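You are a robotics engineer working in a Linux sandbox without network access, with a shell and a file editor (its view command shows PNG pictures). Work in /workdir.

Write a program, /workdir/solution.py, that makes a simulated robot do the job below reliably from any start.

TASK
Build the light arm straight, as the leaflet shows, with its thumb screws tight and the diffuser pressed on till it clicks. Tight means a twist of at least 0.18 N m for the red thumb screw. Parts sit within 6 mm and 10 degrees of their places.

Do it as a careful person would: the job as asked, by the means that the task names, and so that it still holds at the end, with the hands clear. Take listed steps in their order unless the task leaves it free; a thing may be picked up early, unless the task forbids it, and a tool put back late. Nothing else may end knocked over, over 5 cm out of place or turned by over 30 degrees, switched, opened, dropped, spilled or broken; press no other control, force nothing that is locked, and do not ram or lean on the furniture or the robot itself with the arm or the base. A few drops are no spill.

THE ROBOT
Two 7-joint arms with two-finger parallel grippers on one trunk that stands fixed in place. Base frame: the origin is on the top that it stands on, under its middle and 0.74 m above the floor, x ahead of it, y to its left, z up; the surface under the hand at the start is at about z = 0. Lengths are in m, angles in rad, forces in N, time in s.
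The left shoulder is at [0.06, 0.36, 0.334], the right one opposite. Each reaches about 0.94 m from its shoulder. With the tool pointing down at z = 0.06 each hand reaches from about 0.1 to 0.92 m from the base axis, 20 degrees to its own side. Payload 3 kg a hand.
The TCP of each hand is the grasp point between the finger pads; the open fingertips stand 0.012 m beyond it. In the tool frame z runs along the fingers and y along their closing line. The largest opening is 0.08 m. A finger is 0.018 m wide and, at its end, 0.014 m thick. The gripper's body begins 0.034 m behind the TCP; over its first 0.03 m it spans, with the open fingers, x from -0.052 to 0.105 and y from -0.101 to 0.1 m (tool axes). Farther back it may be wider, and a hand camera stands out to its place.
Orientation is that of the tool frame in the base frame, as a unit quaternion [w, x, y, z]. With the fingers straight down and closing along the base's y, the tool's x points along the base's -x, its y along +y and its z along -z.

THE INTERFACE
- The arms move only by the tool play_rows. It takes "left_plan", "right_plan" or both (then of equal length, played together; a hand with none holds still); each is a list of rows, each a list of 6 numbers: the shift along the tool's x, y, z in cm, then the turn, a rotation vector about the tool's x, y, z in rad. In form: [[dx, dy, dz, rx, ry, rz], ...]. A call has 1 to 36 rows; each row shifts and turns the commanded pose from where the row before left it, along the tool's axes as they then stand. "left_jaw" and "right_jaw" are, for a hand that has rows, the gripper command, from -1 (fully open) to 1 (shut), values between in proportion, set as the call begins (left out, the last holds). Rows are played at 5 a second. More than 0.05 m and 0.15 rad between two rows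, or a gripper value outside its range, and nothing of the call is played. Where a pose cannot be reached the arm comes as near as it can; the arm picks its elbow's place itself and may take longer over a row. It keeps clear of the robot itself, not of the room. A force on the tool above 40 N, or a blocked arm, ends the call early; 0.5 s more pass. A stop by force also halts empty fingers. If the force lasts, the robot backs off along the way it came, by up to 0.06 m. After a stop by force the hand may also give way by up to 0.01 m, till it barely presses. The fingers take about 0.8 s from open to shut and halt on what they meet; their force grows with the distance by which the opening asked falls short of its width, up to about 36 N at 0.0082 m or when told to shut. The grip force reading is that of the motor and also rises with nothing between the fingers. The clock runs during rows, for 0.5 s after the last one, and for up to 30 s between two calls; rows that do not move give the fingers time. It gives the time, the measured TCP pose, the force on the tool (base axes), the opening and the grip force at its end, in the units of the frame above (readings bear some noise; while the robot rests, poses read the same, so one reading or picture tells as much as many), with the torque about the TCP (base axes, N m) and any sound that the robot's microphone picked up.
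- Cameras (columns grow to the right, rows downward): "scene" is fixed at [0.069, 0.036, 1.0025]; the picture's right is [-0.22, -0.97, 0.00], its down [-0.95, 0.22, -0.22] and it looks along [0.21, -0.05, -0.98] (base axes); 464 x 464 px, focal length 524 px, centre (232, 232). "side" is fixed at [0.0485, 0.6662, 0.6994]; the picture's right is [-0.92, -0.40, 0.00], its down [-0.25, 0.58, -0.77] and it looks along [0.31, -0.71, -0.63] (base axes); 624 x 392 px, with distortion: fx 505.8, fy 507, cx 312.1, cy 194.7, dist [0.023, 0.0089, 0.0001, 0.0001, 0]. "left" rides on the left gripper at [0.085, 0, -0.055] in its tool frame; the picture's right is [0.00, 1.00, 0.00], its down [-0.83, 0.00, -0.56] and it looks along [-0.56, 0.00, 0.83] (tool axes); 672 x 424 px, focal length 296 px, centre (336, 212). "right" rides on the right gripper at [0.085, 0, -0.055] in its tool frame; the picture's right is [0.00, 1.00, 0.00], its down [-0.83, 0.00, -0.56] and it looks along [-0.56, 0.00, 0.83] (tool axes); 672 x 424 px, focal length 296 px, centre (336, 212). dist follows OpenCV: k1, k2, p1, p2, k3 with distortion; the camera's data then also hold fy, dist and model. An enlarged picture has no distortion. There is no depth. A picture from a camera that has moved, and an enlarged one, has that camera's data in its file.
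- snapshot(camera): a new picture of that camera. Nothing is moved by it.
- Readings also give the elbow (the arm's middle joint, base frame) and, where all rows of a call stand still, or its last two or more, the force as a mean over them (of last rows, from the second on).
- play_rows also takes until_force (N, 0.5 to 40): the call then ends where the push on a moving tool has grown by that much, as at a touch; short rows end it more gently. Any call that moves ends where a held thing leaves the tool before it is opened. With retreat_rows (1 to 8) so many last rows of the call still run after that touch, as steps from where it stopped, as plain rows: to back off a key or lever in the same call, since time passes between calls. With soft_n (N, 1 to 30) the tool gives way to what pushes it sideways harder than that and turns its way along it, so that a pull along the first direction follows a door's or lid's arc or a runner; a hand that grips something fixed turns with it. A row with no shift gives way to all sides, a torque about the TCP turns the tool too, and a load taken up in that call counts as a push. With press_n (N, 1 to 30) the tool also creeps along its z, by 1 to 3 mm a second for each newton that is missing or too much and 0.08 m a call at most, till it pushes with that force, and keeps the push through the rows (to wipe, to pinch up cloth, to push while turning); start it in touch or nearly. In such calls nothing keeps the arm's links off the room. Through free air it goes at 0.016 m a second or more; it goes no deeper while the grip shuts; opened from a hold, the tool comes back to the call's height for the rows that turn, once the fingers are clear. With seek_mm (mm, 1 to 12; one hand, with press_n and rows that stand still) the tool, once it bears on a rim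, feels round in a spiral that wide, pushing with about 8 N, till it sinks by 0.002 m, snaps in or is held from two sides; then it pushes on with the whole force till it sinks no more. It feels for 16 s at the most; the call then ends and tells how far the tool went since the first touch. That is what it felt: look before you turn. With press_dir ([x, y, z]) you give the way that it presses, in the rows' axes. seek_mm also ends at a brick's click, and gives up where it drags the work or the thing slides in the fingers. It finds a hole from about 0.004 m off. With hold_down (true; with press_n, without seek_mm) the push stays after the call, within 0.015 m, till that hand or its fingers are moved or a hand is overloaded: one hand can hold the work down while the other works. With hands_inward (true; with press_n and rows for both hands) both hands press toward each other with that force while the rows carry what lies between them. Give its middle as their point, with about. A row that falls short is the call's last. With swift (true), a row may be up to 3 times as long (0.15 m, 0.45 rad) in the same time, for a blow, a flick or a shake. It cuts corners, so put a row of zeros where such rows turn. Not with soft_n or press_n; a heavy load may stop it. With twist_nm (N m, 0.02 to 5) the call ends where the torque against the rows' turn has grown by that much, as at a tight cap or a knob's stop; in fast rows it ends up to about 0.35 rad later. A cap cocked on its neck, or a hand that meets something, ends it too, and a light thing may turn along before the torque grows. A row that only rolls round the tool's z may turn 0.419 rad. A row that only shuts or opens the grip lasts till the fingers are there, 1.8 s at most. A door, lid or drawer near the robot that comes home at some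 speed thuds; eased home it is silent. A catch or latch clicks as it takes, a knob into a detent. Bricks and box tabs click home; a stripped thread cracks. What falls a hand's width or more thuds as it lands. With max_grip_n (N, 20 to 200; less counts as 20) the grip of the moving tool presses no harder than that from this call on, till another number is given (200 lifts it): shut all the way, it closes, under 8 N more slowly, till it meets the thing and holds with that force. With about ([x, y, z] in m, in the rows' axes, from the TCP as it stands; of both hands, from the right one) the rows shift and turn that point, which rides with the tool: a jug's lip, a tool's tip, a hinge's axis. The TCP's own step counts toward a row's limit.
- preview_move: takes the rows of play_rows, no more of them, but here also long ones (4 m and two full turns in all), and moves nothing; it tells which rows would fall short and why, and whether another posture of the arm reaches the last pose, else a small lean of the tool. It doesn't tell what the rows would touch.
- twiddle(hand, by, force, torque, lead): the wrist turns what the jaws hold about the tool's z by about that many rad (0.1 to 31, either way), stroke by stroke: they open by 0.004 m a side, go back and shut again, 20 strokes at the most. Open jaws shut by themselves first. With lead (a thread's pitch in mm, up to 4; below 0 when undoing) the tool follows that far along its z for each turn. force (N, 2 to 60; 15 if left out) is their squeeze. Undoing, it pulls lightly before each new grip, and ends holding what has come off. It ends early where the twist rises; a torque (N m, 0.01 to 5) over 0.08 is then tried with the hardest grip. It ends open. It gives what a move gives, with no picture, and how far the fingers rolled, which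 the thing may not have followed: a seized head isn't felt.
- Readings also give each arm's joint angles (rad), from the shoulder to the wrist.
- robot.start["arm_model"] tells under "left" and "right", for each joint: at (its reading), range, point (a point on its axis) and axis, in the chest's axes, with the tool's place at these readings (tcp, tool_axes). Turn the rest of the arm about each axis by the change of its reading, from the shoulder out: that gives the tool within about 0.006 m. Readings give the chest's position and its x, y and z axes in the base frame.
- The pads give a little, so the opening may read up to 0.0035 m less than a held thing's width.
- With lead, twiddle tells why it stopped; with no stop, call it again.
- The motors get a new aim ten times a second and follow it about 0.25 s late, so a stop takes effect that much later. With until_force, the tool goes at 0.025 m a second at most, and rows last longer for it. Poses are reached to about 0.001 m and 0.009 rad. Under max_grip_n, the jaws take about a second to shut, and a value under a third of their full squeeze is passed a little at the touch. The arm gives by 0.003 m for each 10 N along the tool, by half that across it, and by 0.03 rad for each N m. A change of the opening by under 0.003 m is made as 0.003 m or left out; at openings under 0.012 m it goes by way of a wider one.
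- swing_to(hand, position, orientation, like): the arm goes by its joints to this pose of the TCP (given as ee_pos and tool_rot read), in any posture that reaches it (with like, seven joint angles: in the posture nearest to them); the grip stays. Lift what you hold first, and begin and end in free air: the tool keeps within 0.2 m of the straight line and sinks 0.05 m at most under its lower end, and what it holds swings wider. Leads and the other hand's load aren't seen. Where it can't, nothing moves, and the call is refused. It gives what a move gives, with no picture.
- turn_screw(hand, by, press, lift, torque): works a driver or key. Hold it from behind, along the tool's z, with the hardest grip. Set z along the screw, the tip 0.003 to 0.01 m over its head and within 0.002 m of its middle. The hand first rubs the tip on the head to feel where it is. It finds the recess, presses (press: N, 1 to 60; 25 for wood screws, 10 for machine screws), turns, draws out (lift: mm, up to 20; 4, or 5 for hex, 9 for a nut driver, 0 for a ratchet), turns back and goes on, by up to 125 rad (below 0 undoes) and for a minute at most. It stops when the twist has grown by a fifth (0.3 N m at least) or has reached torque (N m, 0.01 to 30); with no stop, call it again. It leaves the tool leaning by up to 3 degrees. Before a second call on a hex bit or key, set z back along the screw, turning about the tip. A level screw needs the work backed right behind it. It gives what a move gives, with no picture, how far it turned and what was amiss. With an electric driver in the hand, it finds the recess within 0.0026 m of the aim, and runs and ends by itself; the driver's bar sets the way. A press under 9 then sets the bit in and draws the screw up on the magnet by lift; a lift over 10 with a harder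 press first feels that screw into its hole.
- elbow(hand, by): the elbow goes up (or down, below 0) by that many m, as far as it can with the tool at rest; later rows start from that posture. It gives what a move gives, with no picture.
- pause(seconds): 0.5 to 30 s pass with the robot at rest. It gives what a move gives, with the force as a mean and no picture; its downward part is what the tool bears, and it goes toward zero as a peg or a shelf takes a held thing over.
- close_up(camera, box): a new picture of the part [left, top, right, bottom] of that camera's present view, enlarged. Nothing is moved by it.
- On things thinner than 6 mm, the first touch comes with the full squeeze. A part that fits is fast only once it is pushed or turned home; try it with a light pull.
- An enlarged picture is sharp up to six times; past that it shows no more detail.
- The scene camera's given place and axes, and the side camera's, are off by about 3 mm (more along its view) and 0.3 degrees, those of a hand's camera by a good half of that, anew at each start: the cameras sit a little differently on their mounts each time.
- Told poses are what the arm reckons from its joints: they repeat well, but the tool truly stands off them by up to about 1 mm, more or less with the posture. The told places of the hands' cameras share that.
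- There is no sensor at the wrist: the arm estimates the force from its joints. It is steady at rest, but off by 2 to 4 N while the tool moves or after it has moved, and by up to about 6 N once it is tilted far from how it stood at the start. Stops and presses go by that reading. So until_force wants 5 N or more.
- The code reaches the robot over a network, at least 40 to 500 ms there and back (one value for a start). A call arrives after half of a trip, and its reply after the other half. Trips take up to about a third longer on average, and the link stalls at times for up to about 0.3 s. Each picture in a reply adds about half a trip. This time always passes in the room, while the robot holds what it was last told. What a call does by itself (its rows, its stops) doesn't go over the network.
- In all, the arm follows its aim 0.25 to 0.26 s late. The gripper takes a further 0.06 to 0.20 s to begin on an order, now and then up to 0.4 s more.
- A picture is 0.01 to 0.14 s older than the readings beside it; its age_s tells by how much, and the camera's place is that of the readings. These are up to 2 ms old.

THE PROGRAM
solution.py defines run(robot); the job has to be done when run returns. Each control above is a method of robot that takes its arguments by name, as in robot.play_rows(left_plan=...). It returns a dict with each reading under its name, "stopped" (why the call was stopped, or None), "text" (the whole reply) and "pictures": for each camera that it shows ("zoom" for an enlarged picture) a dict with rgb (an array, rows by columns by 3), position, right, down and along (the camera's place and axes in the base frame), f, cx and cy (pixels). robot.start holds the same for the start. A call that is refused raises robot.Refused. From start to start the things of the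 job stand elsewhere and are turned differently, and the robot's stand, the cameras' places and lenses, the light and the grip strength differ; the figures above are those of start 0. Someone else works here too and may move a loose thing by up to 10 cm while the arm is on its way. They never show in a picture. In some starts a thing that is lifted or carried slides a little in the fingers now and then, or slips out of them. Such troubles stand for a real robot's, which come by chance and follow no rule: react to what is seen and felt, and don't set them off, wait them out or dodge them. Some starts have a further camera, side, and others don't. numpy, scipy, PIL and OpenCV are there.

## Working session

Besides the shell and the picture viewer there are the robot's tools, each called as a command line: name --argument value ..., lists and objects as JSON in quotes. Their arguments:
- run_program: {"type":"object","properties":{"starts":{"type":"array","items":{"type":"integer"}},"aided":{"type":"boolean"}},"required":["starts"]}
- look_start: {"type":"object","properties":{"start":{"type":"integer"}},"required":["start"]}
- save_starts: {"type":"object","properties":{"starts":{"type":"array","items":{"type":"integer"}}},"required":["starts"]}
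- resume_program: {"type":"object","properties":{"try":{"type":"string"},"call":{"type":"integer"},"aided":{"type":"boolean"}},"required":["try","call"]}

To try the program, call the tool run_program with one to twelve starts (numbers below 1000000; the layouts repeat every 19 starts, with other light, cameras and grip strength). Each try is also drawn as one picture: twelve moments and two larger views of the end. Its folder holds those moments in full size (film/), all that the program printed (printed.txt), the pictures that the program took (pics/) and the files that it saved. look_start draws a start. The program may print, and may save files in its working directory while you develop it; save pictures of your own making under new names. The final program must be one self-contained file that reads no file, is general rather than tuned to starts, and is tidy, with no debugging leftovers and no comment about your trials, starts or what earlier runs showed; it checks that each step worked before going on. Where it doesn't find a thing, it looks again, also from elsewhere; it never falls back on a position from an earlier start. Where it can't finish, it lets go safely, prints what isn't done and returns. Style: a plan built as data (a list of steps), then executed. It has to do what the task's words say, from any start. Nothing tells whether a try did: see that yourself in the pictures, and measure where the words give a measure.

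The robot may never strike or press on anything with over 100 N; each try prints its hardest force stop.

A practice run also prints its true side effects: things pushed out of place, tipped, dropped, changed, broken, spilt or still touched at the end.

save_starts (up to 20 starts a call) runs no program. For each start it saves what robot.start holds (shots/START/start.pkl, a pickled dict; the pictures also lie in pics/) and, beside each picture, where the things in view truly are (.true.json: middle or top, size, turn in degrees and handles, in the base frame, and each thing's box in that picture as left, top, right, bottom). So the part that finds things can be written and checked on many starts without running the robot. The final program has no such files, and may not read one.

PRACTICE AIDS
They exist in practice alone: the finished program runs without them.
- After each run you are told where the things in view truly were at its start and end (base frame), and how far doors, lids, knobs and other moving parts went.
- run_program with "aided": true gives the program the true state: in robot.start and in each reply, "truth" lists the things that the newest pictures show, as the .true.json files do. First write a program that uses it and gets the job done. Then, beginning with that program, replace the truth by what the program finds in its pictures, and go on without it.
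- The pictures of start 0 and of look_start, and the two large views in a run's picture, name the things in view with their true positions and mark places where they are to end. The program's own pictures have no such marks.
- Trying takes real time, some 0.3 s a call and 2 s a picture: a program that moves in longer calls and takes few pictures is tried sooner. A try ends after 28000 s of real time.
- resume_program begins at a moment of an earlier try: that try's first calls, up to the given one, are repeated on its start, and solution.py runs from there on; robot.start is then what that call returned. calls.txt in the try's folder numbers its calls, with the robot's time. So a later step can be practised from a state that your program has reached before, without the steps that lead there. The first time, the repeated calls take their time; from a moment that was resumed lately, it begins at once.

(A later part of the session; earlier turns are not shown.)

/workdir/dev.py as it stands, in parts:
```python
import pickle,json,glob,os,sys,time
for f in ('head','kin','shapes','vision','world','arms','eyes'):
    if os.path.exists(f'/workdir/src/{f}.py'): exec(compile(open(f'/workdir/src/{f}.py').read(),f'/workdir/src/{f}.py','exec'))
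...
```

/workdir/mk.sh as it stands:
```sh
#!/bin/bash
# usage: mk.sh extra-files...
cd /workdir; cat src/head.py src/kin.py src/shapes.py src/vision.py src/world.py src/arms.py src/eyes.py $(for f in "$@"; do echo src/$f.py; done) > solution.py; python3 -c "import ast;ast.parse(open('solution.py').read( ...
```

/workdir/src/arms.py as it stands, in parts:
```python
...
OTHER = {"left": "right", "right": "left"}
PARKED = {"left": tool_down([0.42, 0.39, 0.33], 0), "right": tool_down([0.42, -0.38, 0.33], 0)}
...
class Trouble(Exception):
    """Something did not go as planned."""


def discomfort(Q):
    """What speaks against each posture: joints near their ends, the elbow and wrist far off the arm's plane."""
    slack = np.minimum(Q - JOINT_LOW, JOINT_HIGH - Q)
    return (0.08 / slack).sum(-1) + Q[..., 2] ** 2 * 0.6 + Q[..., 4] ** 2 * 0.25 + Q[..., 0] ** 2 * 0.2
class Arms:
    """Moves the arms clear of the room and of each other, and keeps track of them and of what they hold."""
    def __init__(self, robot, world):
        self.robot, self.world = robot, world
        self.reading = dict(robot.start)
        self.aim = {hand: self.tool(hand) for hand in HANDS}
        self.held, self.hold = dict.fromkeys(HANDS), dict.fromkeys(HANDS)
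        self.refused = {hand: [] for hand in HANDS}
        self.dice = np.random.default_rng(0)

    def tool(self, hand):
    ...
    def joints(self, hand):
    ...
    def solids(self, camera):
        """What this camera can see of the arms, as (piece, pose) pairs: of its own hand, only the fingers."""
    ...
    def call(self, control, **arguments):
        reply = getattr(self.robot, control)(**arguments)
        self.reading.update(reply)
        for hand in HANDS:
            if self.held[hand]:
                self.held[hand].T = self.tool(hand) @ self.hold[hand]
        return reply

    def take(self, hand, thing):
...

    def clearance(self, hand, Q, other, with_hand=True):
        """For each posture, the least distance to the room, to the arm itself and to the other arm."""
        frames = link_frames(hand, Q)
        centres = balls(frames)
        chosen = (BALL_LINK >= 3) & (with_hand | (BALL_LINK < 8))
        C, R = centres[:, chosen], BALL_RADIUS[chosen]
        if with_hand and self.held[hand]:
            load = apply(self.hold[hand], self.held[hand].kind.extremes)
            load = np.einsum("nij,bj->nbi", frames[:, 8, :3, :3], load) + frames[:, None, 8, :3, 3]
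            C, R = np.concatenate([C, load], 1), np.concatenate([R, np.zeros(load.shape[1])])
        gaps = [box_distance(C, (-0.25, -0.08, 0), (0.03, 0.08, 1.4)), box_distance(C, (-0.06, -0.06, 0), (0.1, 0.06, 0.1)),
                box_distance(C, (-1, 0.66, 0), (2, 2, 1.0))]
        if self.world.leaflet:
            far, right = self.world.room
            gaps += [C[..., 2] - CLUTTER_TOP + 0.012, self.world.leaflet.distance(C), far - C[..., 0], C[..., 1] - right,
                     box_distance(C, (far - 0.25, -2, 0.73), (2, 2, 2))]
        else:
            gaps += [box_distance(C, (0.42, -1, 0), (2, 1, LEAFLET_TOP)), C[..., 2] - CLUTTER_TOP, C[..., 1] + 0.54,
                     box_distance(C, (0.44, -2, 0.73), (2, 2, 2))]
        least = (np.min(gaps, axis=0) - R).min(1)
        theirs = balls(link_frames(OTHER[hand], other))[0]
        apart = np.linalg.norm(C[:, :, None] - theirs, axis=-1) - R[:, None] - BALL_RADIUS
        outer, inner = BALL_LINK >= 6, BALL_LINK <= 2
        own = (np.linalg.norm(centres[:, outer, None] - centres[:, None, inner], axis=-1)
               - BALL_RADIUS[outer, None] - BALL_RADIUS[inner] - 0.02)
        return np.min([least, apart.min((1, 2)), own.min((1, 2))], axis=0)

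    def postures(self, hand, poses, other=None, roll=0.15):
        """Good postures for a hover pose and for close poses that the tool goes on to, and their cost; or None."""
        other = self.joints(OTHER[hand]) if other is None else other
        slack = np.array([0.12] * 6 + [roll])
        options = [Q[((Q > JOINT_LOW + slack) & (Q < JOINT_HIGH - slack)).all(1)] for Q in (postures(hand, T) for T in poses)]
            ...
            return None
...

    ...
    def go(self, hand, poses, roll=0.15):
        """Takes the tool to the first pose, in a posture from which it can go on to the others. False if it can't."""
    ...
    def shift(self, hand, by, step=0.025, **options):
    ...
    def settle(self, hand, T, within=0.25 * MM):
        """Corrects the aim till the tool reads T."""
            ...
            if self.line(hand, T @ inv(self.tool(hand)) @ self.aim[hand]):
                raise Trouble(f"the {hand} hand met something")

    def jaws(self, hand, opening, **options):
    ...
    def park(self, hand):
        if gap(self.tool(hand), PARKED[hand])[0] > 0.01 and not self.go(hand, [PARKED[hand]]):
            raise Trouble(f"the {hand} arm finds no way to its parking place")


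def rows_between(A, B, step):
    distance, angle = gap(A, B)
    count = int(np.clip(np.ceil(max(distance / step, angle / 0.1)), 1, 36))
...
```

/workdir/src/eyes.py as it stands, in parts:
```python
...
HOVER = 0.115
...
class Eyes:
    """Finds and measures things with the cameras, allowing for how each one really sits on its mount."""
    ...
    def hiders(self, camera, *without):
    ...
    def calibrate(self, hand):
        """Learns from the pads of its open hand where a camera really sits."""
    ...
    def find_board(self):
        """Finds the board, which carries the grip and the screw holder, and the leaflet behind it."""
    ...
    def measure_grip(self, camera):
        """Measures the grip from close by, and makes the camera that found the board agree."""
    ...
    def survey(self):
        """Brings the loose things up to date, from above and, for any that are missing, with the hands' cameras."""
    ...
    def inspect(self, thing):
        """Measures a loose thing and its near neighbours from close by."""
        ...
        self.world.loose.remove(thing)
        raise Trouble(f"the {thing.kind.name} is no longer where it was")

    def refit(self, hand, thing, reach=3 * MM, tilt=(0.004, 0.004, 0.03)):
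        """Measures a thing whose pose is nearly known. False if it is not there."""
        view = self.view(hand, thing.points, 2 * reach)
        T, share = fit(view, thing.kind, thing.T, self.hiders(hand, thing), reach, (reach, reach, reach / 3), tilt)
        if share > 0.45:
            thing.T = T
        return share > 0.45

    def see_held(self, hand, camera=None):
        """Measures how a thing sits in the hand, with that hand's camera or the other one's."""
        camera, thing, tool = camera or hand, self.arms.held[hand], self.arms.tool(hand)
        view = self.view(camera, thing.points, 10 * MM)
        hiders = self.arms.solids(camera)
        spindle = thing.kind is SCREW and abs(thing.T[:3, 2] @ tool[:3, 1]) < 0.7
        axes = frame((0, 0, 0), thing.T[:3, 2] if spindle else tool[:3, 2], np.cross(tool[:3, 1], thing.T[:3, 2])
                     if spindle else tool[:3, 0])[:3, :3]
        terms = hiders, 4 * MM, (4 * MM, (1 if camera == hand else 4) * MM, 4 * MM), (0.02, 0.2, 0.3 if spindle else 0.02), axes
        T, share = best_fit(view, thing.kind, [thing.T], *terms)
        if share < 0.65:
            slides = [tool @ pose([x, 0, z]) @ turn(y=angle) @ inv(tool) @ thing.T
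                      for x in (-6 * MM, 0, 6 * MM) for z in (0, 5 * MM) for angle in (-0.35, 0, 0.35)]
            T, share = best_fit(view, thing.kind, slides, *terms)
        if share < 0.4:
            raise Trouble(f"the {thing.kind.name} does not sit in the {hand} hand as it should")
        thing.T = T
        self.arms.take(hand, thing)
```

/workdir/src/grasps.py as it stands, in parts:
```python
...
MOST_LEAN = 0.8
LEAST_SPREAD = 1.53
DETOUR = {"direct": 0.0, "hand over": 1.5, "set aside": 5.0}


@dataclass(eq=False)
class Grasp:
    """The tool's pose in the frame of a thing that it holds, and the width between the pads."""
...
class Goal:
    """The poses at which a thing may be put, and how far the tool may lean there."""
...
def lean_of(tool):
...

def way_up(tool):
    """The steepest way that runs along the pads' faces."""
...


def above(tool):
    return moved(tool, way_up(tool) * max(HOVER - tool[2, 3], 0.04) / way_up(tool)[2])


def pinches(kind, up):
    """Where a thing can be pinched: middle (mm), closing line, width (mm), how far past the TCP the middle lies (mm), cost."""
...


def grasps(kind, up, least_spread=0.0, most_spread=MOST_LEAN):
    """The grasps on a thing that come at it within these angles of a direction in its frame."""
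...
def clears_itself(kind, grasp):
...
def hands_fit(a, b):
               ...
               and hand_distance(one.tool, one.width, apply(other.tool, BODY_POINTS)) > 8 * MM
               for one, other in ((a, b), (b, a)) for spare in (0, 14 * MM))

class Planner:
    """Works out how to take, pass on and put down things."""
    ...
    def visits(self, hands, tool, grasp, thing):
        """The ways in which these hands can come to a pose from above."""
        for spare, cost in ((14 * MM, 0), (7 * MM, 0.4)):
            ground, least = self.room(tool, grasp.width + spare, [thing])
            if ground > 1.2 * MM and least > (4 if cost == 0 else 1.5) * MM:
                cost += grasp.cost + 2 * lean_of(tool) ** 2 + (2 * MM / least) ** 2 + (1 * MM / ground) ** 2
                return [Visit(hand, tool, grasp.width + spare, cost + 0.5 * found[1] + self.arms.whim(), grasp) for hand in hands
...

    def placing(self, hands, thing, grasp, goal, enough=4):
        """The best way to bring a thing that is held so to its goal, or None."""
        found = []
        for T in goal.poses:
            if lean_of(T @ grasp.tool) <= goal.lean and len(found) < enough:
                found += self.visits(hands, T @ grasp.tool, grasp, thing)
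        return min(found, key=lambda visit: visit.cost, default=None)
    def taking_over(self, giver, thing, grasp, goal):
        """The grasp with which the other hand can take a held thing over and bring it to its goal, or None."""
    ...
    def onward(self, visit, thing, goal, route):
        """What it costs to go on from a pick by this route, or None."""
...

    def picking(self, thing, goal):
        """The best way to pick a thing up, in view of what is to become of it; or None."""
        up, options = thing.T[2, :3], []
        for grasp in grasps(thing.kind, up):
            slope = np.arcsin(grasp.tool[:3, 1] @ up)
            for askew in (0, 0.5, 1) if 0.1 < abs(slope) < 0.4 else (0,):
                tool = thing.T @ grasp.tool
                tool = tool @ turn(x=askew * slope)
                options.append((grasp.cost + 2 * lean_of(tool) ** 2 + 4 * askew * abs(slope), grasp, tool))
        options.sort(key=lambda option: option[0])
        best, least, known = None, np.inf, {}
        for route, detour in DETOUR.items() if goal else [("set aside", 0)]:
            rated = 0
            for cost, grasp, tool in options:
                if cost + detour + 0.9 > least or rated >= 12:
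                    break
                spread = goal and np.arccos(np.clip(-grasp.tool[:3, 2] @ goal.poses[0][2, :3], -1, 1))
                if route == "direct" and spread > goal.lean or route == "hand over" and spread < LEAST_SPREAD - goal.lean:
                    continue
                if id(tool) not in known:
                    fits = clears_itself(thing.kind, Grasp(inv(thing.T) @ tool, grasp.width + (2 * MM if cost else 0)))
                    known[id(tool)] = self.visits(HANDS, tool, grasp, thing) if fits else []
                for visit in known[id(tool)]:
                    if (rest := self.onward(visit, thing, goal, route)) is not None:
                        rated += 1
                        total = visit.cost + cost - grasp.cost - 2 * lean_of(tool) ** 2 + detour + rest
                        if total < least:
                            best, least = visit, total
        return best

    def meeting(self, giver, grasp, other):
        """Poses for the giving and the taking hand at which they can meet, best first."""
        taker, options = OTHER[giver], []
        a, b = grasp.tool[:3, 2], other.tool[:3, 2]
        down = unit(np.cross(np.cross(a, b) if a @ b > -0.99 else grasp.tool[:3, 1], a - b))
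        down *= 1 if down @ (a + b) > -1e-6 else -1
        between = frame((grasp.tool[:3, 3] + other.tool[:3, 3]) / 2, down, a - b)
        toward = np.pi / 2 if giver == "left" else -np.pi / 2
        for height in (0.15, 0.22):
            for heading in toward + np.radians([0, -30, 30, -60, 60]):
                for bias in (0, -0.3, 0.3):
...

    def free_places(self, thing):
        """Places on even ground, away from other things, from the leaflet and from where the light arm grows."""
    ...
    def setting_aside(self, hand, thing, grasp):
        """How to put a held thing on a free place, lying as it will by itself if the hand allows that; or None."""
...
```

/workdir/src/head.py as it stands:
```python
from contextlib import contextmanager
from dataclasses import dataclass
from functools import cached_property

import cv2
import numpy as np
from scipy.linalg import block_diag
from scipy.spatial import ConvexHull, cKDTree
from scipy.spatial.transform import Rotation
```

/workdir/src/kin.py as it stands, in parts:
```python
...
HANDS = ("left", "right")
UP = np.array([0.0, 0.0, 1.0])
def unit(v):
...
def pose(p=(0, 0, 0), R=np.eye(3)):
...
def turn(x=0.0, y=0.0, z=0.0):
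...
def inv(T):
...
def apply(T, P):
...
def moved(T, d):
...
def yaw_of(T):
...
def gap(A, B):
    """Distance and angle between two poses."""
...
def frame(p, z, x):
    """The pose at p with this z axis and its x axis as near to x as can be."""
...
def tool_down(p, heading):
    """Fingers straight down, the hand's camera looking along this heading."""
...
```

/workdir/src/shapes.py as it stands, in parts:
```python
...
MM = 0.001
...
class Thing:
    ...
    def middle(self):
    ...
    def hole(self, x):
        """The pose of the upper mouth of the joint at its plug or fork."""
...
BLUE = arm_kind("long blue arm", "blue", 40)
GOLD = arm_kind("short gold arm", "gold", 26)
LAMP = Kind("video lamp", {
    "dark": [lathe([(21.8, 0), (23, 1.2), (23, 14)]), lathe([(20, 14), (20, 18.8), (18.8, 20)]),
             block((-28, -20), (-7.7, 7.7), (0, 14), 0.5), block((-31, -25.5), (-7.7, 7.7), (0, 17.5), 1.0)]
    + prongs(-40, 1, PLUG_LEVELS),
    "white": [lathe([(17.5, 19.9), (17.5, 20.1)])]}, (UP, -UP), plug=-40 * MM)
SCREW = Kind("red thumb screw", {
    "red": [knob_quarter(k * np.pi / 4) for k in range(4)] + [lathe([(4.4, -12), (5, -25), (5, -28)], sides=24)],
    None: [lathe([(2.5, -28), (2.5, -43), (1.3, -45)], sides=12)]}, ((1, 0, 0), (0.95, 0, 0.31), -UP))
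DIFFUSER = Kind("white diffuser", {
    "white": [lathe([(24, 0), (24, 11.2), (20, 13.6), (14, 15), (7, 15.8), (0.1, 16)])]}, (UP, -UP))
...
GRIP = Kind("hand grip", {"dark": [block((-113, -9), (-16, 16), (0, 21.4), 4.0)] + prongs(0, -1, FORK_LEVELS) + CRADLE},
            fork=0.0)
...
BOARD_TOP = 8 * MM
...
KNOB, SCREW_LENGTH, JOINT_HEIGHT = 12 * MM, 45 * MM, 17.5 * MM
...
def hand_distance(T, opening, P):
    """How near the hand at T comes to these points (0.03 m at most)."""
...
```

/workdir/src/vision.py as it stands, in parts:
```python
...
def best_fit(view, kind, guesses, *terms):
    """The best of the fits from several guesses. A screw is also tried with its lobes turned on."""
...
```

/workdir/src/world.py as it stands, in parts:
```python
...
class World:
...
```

```bash
cd /workdir && python3 - <<'E'
s=open('src/grasps.py').read()
s=s.replace("max(HOVER - tool[2, 3], 0.04)","max(HOVER - tool[2, 3], 0)")
a=s.index("    def picking("); b=s.index("    def free_places(")
s=s[:a]+'''    def picking(self, thing, goal):
        """The best way to pick a thing up, in view of what is to become of it; or None."""
        up, options = thing.T[2, :3], []
        for grasp in grasps(thing.kind, up):
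            slope = np.arcsin(grasp.tool[:3, 1] @ up)
            for righted in (0, slope / 2, slope) if thing.kind is SCREW and 0.1 < abs(slope) < 0.4 else (0,):
                options.append((Grasp(grasp.tool, grasp.width, grasp.cost + 4 * abs(righted)),
                                thing.T @ grasp.tool @ turn(x=righted)))
        options.sort(key=lambda option: strain(*option))
        best, least, visits = None, np.inf, {}
        for route, detour in DETOUR.items() if goal else [("set aside", 0)]:
            rated = 0
            for grasp, tool in options:
                if strain(grasp, tool) + detour + 0.9 > least or rated >= 12:
                    break
                lean = goal and lean_of(goal.poses[0] @ grasp.tool)
                if route == "direct" and lean > goal.lean or route == "hand over" and lean < LEAST_SPREAD - goal.lean:
                    continue
                if grasp not in visits:
                    free = clears_itself(thing.kind, grasp) and hand_distance(tool, grasp.width + WIDE, thing.points) > MM
                    visits[grasp] = self.visits(HANDS, tool, grasp, thing) if free else []
                for visit in visits[grasp]:
                    if (rest := self.onward(visit, thing, goal, route)) is not None:
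                        rated += 1
                        if visit.cost + detour + rest < least:
                            best, least = visit, visit.cost + detour + rest
        return best

    def meeting(self, giver, grasp, other):
        """Poses for the giving hand at which the other one can take over, best first."""
        a, b = grasp.tool[:3, 2], other.tool[:3, 2]
        downs = [down for side in (1, -1) if (down := side * unit(np.cross(grasp.tool[:3, 1], a - b))) @ (a + b) > -0.5]
        headings = (np.pi / 2 if giver == "left" else -np.pi / 2) + np.radians([0, -25, 25, -50, 50])
        options = []
        for down, height, heading, bias in product(downs, (0.15, 0.22), headings, (0, -0.3, 0.3)):
            between = frame((grasp.tool[:3, 3] + other.tool[:3, 3]) / 2, down, a - b)
            T = tool_down([self.world.board.middle[0], 0, height], heading) @ turn(y=bias) @ inv(between)
            give, take = T @ grasp.tool, T @ other.tool
            first = self.arms.postures(giver, [give], alone=True)
            second = first and self.arms.postures(OTHER[giver], [take @ STEP_BACK, take], other=first[0][0])
            if second:
                options.append((first[1] + second[1] + 10 * height + self.arms.whim(), give))
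        return [give for _, give in sorted(options, key=lambda option: option[0])]

'''+s[b:]
s=s.replace('''def way_up(tool):''','''def strain(grasp, tool):
    return grasp.cost + 2 * lean_of(tool) ** 2


def way_up(tool):''')
s=s.replace("cost += grasp.cost + 2 * lean_of(tool) ** 2 + (2","cost += strain(grasp, tool) + (2")
s=s.replace("((14 * MM, 0), (7 * MM, 0.4))","((WIDE, 0), (NARROW, 0.4))").replace("for spare in (0, 14 * MM))","for spare in (0, WIDE))")
s=s.replace("LEAST_SPREAD = 1.53\n","LEAST_SPREAD = 1.53\nWIDE, NARROW = 14 * MM, 7 * MM\nSTEP_BACK = pose([0, 0, -0.06])\n")
s=s.replace('''def pinches(kind, up):''','''def carried(tool, thing, before):
    """A tool pose that was meant for a thing as it lay before, for the thing as it lies now."""
    now = frame(thing.T[:3, 3], thing.T[:3, 2], before[:3, 0]) if thing.kind in (SCREW, DIFFUSER) else thing.T
    return now @ inv(before) @ tool


def spun(T, count=12):
    return [T @ turn(z=k * 2 * np.pi / count) for k in range(count)]


def pinches(kind, up):''')
s=s.replace('''        for T in goal.poses:
            if lean_of(T @ grasp.tool) <= goal.lean and len(found) < enough:
                found += self.visits(hands, T @ grasp.tool, grasp, thing)''','''        for tool in sorted((T @ grasp.tool for T in goal.poses), key=lambda tool: tool[0, 0]):
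            if lean_of(tool) <= goal.lean and len(found) < enough:
                found += self.visits(hands, tool, grasp, thing)''')
s=s.replace("enough=4","enough=7")
open('src/grasps.py','w').write(s)

s=open('src/head.py').read()
s=s.replace("from functools import cached_property\n","from functools import cached_property\nfrom itertools import product\n")
open('src/head.py','w').write(s)

s=open('src/arms.py').read()
s=s.replace('''        self.dice = np.random.default_rng(0)
''','''        self.parked = {hand: min(postures(hand, PARKED[hand]), key=discomfort) for hand in HANDS}
        self.dice, self.restlessness = np.random.default_rng(0), 0.0

    def whim(self):
        """A random cost, so that a step that has failed is tried in another way."""
        return self.restlessness * self.dice.random()
''')
s=s.replace('''            if self.held[hand]:
                self.held[hand].T = self.tool(hand) @ self.hold[hand]
        return reply
''','''            if thing := self.held[hand]:
                thing.T = self.tool(hand) @ self.hold[hand]
                if self.opening(hand) < 3 * MM:
                    self.take(hand, None)
                    self.aim = {side: self.tool(side) for side in HANDS}
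                    self.world.loose.remove(thing)
                    raise Trouble(f"the {thing.kind.name} slipped out of the {hand} hand")
        return reply
''')
s=s.replace('''    def postures(self, hand, poses, other=None, roll=0.15):
        """Good postures for a hover pose and for close poses that the tool goes on to, and their cost; or None."""
        other = self.joints(OTHER[hand]) if other is None else other
''','''    def postures(self, hand, poses, other=None, alone=False, roll=0.15):
        """Good postures for a hover pose and for close poses that the tool goes on to, and their cost; or None.

        The other arm is taken to stand as given, else to be parked (alone), else to stay where it is.
        """
        if other is None:
            other = self.parked[OTHER[hand]] if alone else self.joints(OTHER[hand])
''')
s=s.replace('''            raise Trouble(f"the {hand} arm finds no way to its parking place")
''','''            raise Trouble(f"the {hand} arm finds no way to its parking place")

    def use(self, hand):
        self.park(OTHER[hand])
''')
s=s.replace('''    """Something did not go as planned."""
''','''    """Something did not go as planned."""


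class Undone(Trouble):
    """What the step before had put in place is no longer so."""
''')
open('src/arms.py','w').write(s)

s=open('src/eyes.py').read()
a=s.index("    def refit(")
s=s[:a]+'''    def refit(self, hand, thing, reach=3 * MM, tilt=(0.004, 0.004, 0.03)):
        """Measures a thing whose pose is nearly known. False if it is not there."""
        view = self.view(hand, thing.points, 2 * reach)
        terms = self.hiders(hand, thing), reach, (reach, reach, reach / 3), tilt
        T, share = best_fit(view, thing.kind, [thing.T], *terms)
        if share > 0.45:
            thing.T = T
            self.arms.note_hold(thing)
        return share > 0.45

    def see_held(self, hand):
        """Measures how a thing sits in the hand. False if it can't be made out."""
        thing, tool = self.arms.held[hand], self.arms.tool(hand)
        view = self.view(hand, thing.points, 10 * MM)
        spindle = thing.kind is SCREW and abs(thing.T[:3, 2] @ tool[:3, 1]) < 0.7
        axes = frame((0, 0, 0), thing.T[:3, 2], np.cross(tool[:3, 1], thing.T[:3, 2])) if spindle else tool
        terms = self.arms.solids(hand), 4 * MM, (4 * MM, MM, 4 * MM), (0.02, 0.2, 0.3 if spindle else 0.02), axes[:3, :3]
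        T, share = best_fit(view, thing.kind, [thing.T], *terms)
        if share < 0.65:
            slides = [tool @ pose([x, 0, z]) @ turn(y=angle) @ inv(tool) @ thing.T
                      for x, z, angle in product((-6 * MM, 0, 6 * MM), (0, 5 * MM), (-0.35, 0, 0.35))]
            T, share = best_fit(view, thing.kind, slides, *terms)
        if share > 0.4:
            thing.T = T
            self.arms.note_hold(thing)
        return share > 0.4

    def see_offered(self, hand, thing):
        """Measures where the thing that the other hand holds is, as this hand reckons it. False if it isn't there."""
        view = self.view(hand, thing.points, 8 * MM)
        terms = self.arms.solids(hand), 5 * MM, (2 * MM,) * 3, (0.02, 0.02, 0.3 if thing.kind is SCREW else 0.02)
        T, share = best_fit(view, thing.kind, [thing.T], *terms, thing.T[:3, :3])
        if share > 0.4:
            thing.T = T
            self.arms.note_hold(thing)
        return share > 0.4
'''
open('src/eyes.py','w').write(s)
s=open('src/arms.py').read()
s=s.replace('''    def clearance(self''','''    def note_hold(self, thing):
        for hand in HANDS:
            if self.held[hand] is thing:
                self.take(hand, thing)

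    def clearance(self''')
open('src/arms.py','w').write(s)
E
cat > src/job.py <<'E'


# ---------------------------------------------------------------- handling
def need(condition, complaint, kind=Trouble):
    if not condition:
        raise kind(complaint)


class Handler:
    """Picks things up, passes them on and puts them down."""

    def __init__(self, robot):
        self.world = World()
        self.arms = Arms(robot, self.world)
        self.eyes = Eyes(robot, self.arms, self.world)
        self.planner = Planner(self.arms, self.world)

    def holder_of(self, thing):
        return next((hand for hand in HANDS if self.arms.held[hand] is thing), None)

    def present_grasp(self, hand):
        return Grasp(inv(self.arms.hold[hand]), self.arms.opening(hand) + 0.5 * MM)

    @contextmanager
    def over(self, hand, tool, roll=0.15):
        """Brings the hand above a pose, and lifts it again whatever happens there."""
        self.arms.use(hand)
        need(self.arms.go(hand, [above(tool), tool], roll), f"the {hand} arm finds no way there")
        try:
            yield
        finally:
            self.arms.line(hand, above(self.arms.aim[hand]), step=0.012)

    def approach(self, hand, tool):
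        """Moves carefully to a pose where nothing should be in the way."""
        need(not self.arms.line(hand, tool, until_force=10), f"the {hand} hand met something")
        self.arms.settle(hand, tool)

    def lower(self, hand, tool, force):
        """Moves down to a pose or to a touch, and tells how far above the pose the tool ended."""
        self.arms.line(hand, tool, step=0.004, until_force=force)
        return self.arms.tool(hand)[2, 3] - tool[2, 3]

    def grip(self, hand, thing, grasp):
        arms, opening = self.arms, self.arms.opening(hand)
        arms.jaws(hand, 0, max_grip_n=20 if thing.kind is DIFFUSER else 200)
        if not -4 * MM < arms.opening(hand) - grasp.width < 2 * MM:
            arms.jaws(hand, opening)
            raise Trouble(f"the {hand} hand did not get hold of the {thing.kind.name}")
        thing.T = arms.tool(hand) @ inv(grasp.tool)
        arms.take(hand, thing)

    def release(self, hand, opening):
        self.arms.take(hand, None)
        self.arms.jaws(hand, opening)

    def pick(self, thing, goal):
        near = [other for other in self.world.loose if thing.distance(other.points).min() < 0.04]
        if not all(other.inspected for other in near):
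            self.eyes.inspect(thing)
        visit = self.planner.picking(thing, goal)
        if visit is None:
            others = [other for other in self.world.loose if other is not thing]
            need(others and goal, f"no hand can get at the {thing.kind.name}")
            return self.set_aside(min(others, key=lambda other: thing.distance(other.points).min()))
        hand, before = visit.hand, thing.T
        with self.over(hand, visit.tool):
            self.arms.jaws(hand, visit.opening)
            need(self.eyes.refit(hand, thing, tilt=(0.05, 0.05, 0.1)), f"the {thing.kind.name} is no longer where it was")
            tool = carried(visit.tool, thing, before)
            need(gap(tool, visit.tool) < (4 * MM, 0) and gap(tool, visit.tool)[1] < 0.15, f"the {thing.kind.name} has shifted")
            self.arms.line(hand, above(tool))
            self.approach(hand, moved(tool, 0.02 * way_up(tool)))
            self.approach(hand, tool)
            self.grip(hand, thing, Grasp(inv(thing.T) @ carried(before @ visit.grasp.tool, thing, before), visit.grasp.width))
            thing.inspected = False
        need(self.eyes.see_held(hand), f"the {thing.kind.name} sits badly in the {hand} hand")

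    def put(self, visit):
        hand = visit.hand
        thing = self.arms.held[hand]
        with self.over(hand, visit.tool):
            before = thing.T
            seen = self.eyes.see_held(hand)
            tool = visit.tool @ inv(self.arms.tool(hand)) @ inv(carried(np.eye(4), thing, before)) @ self.arms.tool(hand)
            self.arms.line(hand, above(tool))
            short = self.lower(hand, moved(tool, -0.7 * MM * UP), 8)
            need(short < (5 if seen else 25) * MM, f"something lies where the {thing.kind.name} should go")
            self.release(hand, visit.opening)

    def put_aside(self, hand):
        visit = self.planner.setting_aside(hand, self.arms.held[hand], self.present_grasp(hand))
        need(visit, f"there is no free place for the {self.arms.held[hand].kind.name}")
        self.put(visit)

    def set_aside(self, thing):
        self.pick(thing, None)
        self.put_aside(self.holder_of(thing))

    def hand_over(self, giver, goal):
        arms, taker, thing = self.arms, OTHER[giver], self.arms.held[giver]
        other = self.planner.taking_over(giver, thing, self.present_grasp(giver), goal)
        arms.use(giver)
        meetings = self.planner.meeting(giver, self.present_grasp(giver), other)
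        if not any(arms.go(giver, [give]) for give in meetings[:3]):
            return self.put_aside(giver)
        need(self.eyes.see_held(giver), f"the {thing.kind.name} sits badly in the {giver} hand")
        other = self.planner.taking_over(giver, thing, self.present_grasp(giver), goal)
        need(other, f"the {thing.kind.name} has slid in the {giver} hand")
        tool = thing.T @ other.tool
        arms.jaws(taker, other.width + WIDE)
        need(arms.go(taker, [tool @ STEP_BACK, tool]), f"the {taker} hand can't come to the {giver} one")
        leaving, way_out = taker, tool @ STEP_BACK
        try:
            for distance in (0.02, 0):
                before = thing.T
                need(self.eyes.see_offered(taker, thing), f"the {taker} hand does not see the {thing.kind.name}")
                tool = carried(tool, thing, before)
                self.approach(taker, tool @ pose([0, 0, -distance]))
            self.grip(taker, thing, Grasp(inv(thing.T) @ tool, other.width))
            leaving, way_out = giver, arms.aim[giver] @ STEP_BACK
            self.release(giver, arms.opening(giver) + WIDE)
        finally:
            arms.line(leaving, way_out, step=0.012)
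            arms.park(leaving)
        need(self.eyes.see_held(taker), f"the {thing.kind.name} sits badly in the {taker} hand")

    def fetch(self, thing, goal):
        """Gets a thing into a hand that can bring it to its goal, and tells how that hand does so."""
        for _ in range(10):
            hand = self.holder_of(thing)
            if hand is None:
                self.pick(thing, goal)
            elif visit := self.planner.placing([hand], thing, self.present_grasp(hand), goal):
                return visit
            elif self.planner.taking_over(hand, thing, self.present_grasp(hand), goal):
                self.hand_over(hand, goal)
            else:
                self.put_aside(hand)
        raise Trouble(f"no grip is found that brings the {thing.kind.name} to its place")

    def make_way(self, kind, poses, tools, opening):
        """Looks round, moves what is in the way of these poses of a part and of the hand, and returns the part to use."""
        world = self.world
        self.eyes.survey()
        line = apply(world.board.T, np.linspace([0, 0, 0], [0.22, 0, 0], 23))
        parts = [thing for thing in world.loose if thing.kind is kind]
        need(parts, f"no {kind.name} is to be found")
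        part = min(parts, key=lambda thing: thing.distance(line).min() - bool(self.holder_of(thing)))
        blockers = [thing for thing in world.loose if thing is not part and not self.holder_of(thing) and (
            any(Thing(kind, T).distance(thing.points).min() < 10 * MM for T in poses)
            or any(hand_distance(tool, opening, thing.points) < 5 * MM for tool in tools))]
        for hand in HANDS:
            if self.arms.held[hand] and (blockers or self.arms.held[hand] is not part):
                self.put_aside(hand)
        for thing in blockers:
            self.set_aside(thing)
        return part


# ---------------------------------------------------------------- the job
RUN_UP = 25 * MM
SCREW_ENTRY = 12 * MM
SHANK = 17 * MM
TORQUE, PITCH = 0.27, 0.8
DIFFUSER_SEAT = 14 * MM
CLICK_FORCE = 32
KNOB_GRASP = Grasp(tool_down([0, 0, 0.5 * MM], 0), 24.4 * MM)
SLIDER = "left"


def flat(T):
    return pose(T[:3, 3] * [1, 1, 0]) @ turn(z=yaw_of(T))


class Builder(Handler):
    """The steps of the job. Each one checks its own result."""

    def links(self):
        return [thing for thing in self.world.built if thing.kind in (GRIP, BLUE, GOLD, LAMP)]

    def mount(self, thing):
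        self.world.loose.remove(thing)
        self.world.built.append(thing)

    def seat(self, base, kind):
        """The pose of a part that is joined to this one and keeps the light arm straight."""
        joint = base.hole(base.kind.fork)[:3, 3] * [1, 1, 0] + BOARD_TOP * UP
        return frame(joint, UP, apply(self.world.board.T, [0.25, 0, 0]) - joint) @ pose([-kind.plug, 0, 0])

    def misfit(self, base, part):
        """How far a part's hinge hole and its heading are from where they should be."""
        seat = Thing(part.kind, self.seat(base, part.kind))
        return gap(flat(seat.hole(part.kind.plug)), flat(part.hole(part.kind.plug)))

    def steer(self, base, part, lead):
        """Slides the held part on the board till it lies in line, this far out of its seat. True if it was stopped."""
        change = flat(self.seat(base, part.kind) @ pose([lead, 0, 0])) @ inv(flat(part.T))
        return self.arms.line(SLIDER, change @ self.arms.aim[SLIDER], step=0.003, until_force=8)

    def get_ready(self):
        arms = self.arms
        for hand in HANDS:
            arms.shift(hand, max(0, PARKED[hand][2, 3] - arms.tool(hand)[2, 3]) * UP)
        for hand in HANDS:
            arms.park(hand)
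        for hand in HANDS:
            self.eyes.calibrate(hand)
        self.eyes.measure_grip(self.eyes.find_board())

    def slide_in(self, kind):
        """Lays an arm or the lamp before the open joint, and slides its prongs in."""
        arms, eyes, base = self.arms, self.eyes, self.links()[-1]
        grasp = Grasp(tool_down([0, 0, 19 * MM], 0), (46 if kind is LAMP else 15.4) * MM)
        lane = [self.seat(base, kind) @ pose([x, 0, 0]) for x in (0, RUN_UP)]
        part = self.make_way(kind, lane, [T @ grasp.tool @ pose([0, 0, 5 * MM]) for T in lane], grasp.width + WIDE)
        if not self.holder_of(part):
            eyes.inspect(part)
        x, y, z = apply(inv(lane[0]), part.T[:3, 3])
        if not (-3 * MM < x < RUN_UP + 5 * MM and np.hypot(y, z) < 8 * MM and gap(part.T, lane[0])[1] < 0.2):
            self.put(self.fetch(part, Goal(lane[1:], MOST_LEAN)))
        with self.over(SLIDER, moved(flat(part.T), BOARD_TOP * UP) @ grasp.tool):
            opening = grasp.width + (NARROW if kind is LAMP else WIDE)
            arms.jaws(SLIDER, opening)
            need(eyes.refit(SLIDER, part, 4 * MM, (0.004, 0.004, 0.1)), f"the {kind.name} does not lie before the joint")
            need(eyes.refit(SLIDER, base), f"the {base.kind.name} is not in its place")
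            tool = moved(flat(part.T), BOARD_TOP * UP) @ grasp.tool
            arms.line(SLIDER, above(tool))
            self.approach(SLIDER, tool)
            self.grip(SLIDER, part, grasp)
            try:
                self.join(base, part)
            finally:
                self.release(SLIDER, opening)
        part.inspected = False
        need(eyes.refit(SLIDER, part) and self.misfit(base, part)[0] < 1 * MM and self.misfit(base, part)[1] < 0.015,
             f"the {kind.name} does not sit right in its joint")
        self.mount(part)

    def join(self, base, part):
        eyes = self.eyes
        self.arms.shift(SLIDER, -0.4 * MM * UP)
        need(eyes.refit(SLIDER, part, 2 * MM), f"the {part.kind.name} sits badly in the hand")
        eyes.refit(SLIDER, base, 1 * MM, (0.002, 0.002, 0.005))
        lead = apply(inv(self.seat(base, part.kind)), part.T[:3, 3])[0]
        for _ in range(2):
            self.steer(base, part, lead)
        for _ in range(5):
            self.steer(base, part, 0)
            eyes.refit(SLIDER, part, 2 * MM)
            distance, angle = self.misfit(base, part)
            if distance < 0.25 * MM and angle < 0.005:
                return
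            if distance > 3 * MM:
                self.steer(base, part, RUN_UP)
                raise Trouble(f"the {part.kind.name} does not slide into its joint")

    def standing(self, depth):
        """The pose of a screw whose tip is this deep in the last joint."""
        part = self.links()[-1]
        return pose(part.hole(part.kind.plug)[:3, 3] + (SCREW_LENGTH - depth) * UP)

    def check_joint(self, hand):
        base, part = self.links()[-2:]
        need(self.eyes.refit(hand, part), f"the {part.kind.name} is no longer in its joint", Undone)
        need(self.eyes.refit(hand, base), f"the {base.kind.name} is not in its place")
        distance, angle = self.misfit(base, part)
        need(distance < 1.5 * MM and angle < 0.03, f"the {part.kind.name} has shifted in its joint", Undone)

    def insert(self, kind):
        """Stands a thumb screw in the last joint."""
        arms, poses = self.arms, spun(self.standing(SCREW_ENTRY))
        screw = self.make_way(kind, [], [T @ KNOB_GRASP.tool for T in poses], KNOB_GRASP.width + WIDE)
        visit = self.fetch(screw, Goal(poses, 0.26))
        hand = visit.hand

        def tool_for(depth):
            return frame(self.standing(depth)[:3, 3], UP, screw.T[:3, 0]) @ inv(arms.hold[hand])

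        with self.over(hand, visit.tool):
            self.check_joint(hand)
            for attempt in range(3):
                for height in (15 * MM, 4 * MM):
                    need(self.eyes.see_held(hand), f"the {kind.name} sits badly in the {hand} hand")
                    self.approach(hand, tool_for(-height))
                    self.eyes.refit(hand, self.links()[-1], 1.5 * MM)
                aside = attempt * 0.7 * MM * unit([*arms.dice.normal(size=2), 0])
                arms.settle(hand, moved(tool_for(-4 * MM), aside))
                if self.lower(hand, moved(arms.aim[hand], -(SCREW_ENTRY + 5 * MM) * UP), 7) < 4.5 * MM:
                    self.release(hand, visit.opening)
                    return self.mount(screw)
                arms.line(hand, tool_for(-15 * MM))
            raise Undone(f"the {kind.name} does not go into the joint")

    def tighten(self, kind):
        """Turns the screw in the last joint till it is tight."""
        arms, screw, part = self.arms, self.world.built[-1], self.links()[-1]
        visit = self.planner.placing(HANDS, screw, KNOB_GRASP, Goal(spun(self.standing(SCREW_ENTRY)), 0.1))
        need(visit, f"no hand can get at the {kind.name}")
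        hand, reply = visit.hand, {}
        with self.over(hand, visit.tool, roll=0.8):
            arms.jaws(hand, KNOB_GRASP.width + WIDE, max_grip_n=200)
            need(self.eyes.refit(hand, part), f"the {part.kind.name} is not in its place")
            need(self.eyes.refit(hand, screw, 5 * MM, (0.03, 0.03, 0.3)), f"the {kind.name} is not in the joint", Undone)
            top = [*self.standing(0)[:2, 3], screw.T[2, 3] + KNOB_GRASP.tool[2, 3]]
            self.approach(hand, pose(top, visit.tool[:3, :3]))
            for _ in range(4):
                reply = arms.call("twiddle", hand=hand, by=20, torque=TORQUE, lead=PITCH)
                arms.aim[hand] = arms.tool(hand)
                if reply["stopped"]:
                    break
        need("torque" in (reply["stopped"] or ""), f"the {kind.name} does not get tight")
        screw.T = self.standing(SHANK)
        need(self.eyes.refit(hand, part) and self.eyes.refit(hand, screw, 5 * MM, (0.01, 0.01, 0.3))
             and screw.T[2, 3] - self.standing(SHANK)[2, 3] < 1.5 * MM, f"the {kind.name} is not down on the joint")

    def cap(self, kind):
        """Sets the diffuser on the lamp."""
        arms, lamp = self.arms, self.links()[-1]
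        poses = spun(lamp.T @ pose(DIFFUSER_SEAT * UP))
        diffuser = self.make_way(kind, poses[:1], [poses[0] @ tool_down([0, 0, 14 * MM], 0)], 48 * MM + WIDE)
        visit = self.fetch(diffuser, Goal(poses, 0.26))
        hand = visit.hand

        def tool_for(height):
            return frame(lamp.T[:3, 3] + (DIFFUSER_SEAT + height) * UP, UP, diffuser.T[:3, 0]) @ inv(arms.hold[hand])

        with self.over(hand, visit.tool):
            need(self.eyes.refit(hand, lamp), f"the {lamp.kind.name} is not in its place")
            need(self.eyes.see_held(hand), f"the {kind.name} sits badly in the {hand} hand")
            self.approach(hand, tool_for(10 * MM))
            self.lower(hand, moved(arms.aim[hand], -13 * MM * UP), 8)
            self.release(hand, visit.opening)
            self.mount(diffuser)

    def press(self, kind):
        """Presses the diffuser on till it clicks."""
        arms, diffuser, lamp = self.arms, self.world.built[-1], self.links()[-1]
        fingertips = Grasp(tool_down([0, 0, 28 * MM], 0), 0)
        visit = self.planner.placing(HANDS, diffuser, fingertips, Goal(spun(lamp.T @ pose(DIFFUSER_SEAT * UP)), 0.1))
        need(visit, f"no hand can get at the {kind.name}")
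        hand = visit.hand
        with self.over(hand, visit.tool):
            arms.jaws(hand, 0)
            need(self.eyes.refit(hand, diffuser, 3 * MM, (0.03, 0.03, 0.03)), f"the {kind.name} is not on the lamp", Undone)
            self.approach(hand, moved(visit.tool, 10 * MM * UP))
            self.lower(hand, moved(visit.tool, -15 * MM * UP), CLICK_FORCE)
        self.eyes.refit(hand, diffuser, 3 * MM, (0.03, 0.03, 0.03))

    def recover(self):
        """Makes ready for another try."""
        self.arms.restlessness += 0.5
        for thing in self.world.loose:
            thing.inspected = False

    def withdraw(self):
        """Puts down what is still held and takes the hands clear."""
        for hand in HANDS:
            if self.arms.held[hand]:
                self.put_aside(hand)
        for hand in HANDS:
            self.arms.park(hand)


PLAN = [
    ("find the board and the hand grip", Builder.get_ready),
    ("slide the long blue arm into the grip", Builder.slide_in, BLUE),
    ("stand the first thumb screw in its joint", Builder.insert, SCREW),
    ("tighten the first thumb screw", Builder.tighten, SCREW),
    ("slide the short gold arm into the blue one", Builder.slide_in, GOLD),
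    ("stand the second thumb screw in its joint", Builder.insert, SCREW),
    ("tighten the second thumb screw", Builder.tighten, SCREW),
    ("slide the lamp into the gold arm", Builder.slide_in, LAMP),
    ("stand the third thumb screw in its joint", Builder.insert, SCREW),
    ("tighten the third thumb screw", Builder.tighten, SCREW),
    ("set the diffuser on the lamp", Builder.cap, DIFFUSER),
    ("press the diffuser on till it clicks", Builder.press, DIFFUSER),
]
MOST_TRIES = 6


def run(robot):
    builder, done, tries = Builder(robot), 0, [0] * len(PLAN)
    while done < len(PLAN) and tries[done] < MOST_TRIES:
        words, action, *arguments = PLAN[done]
        try:
            action(builder, *arguments)
            print("Done:", words)
            done += 1
            builder.arms.restlessness = 0.0
        except (Trouble, robot.Refused) as trouble:
            print(f"Trying to {words}: {trouble}")
            tries[done] += 1
            if isinstance(trouble, Undone):
                builder.world.loose.append(builder.world.built.pop())
                done -= 1
            builder.recover()
    for _ in range(3):
        try:
            builder.withdraw()
            break
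        except (Trouble, robot.Refused) as trouble:
            print("Trying to take the hands clear:", trouble)
    for words, *_ in PLAN[done:]:
        print("Not done:", words)
E
sed -i 's/src\/eyes.py \$(/src\/eyes.py src\/grasps.py src\/job.py $(/' mk.sh; sed -i "s/'arms','eyes'):/'arms','eyes','grasps','job'):/" dev.py; ./mk.sh
```

```text
1864 solution.py
```

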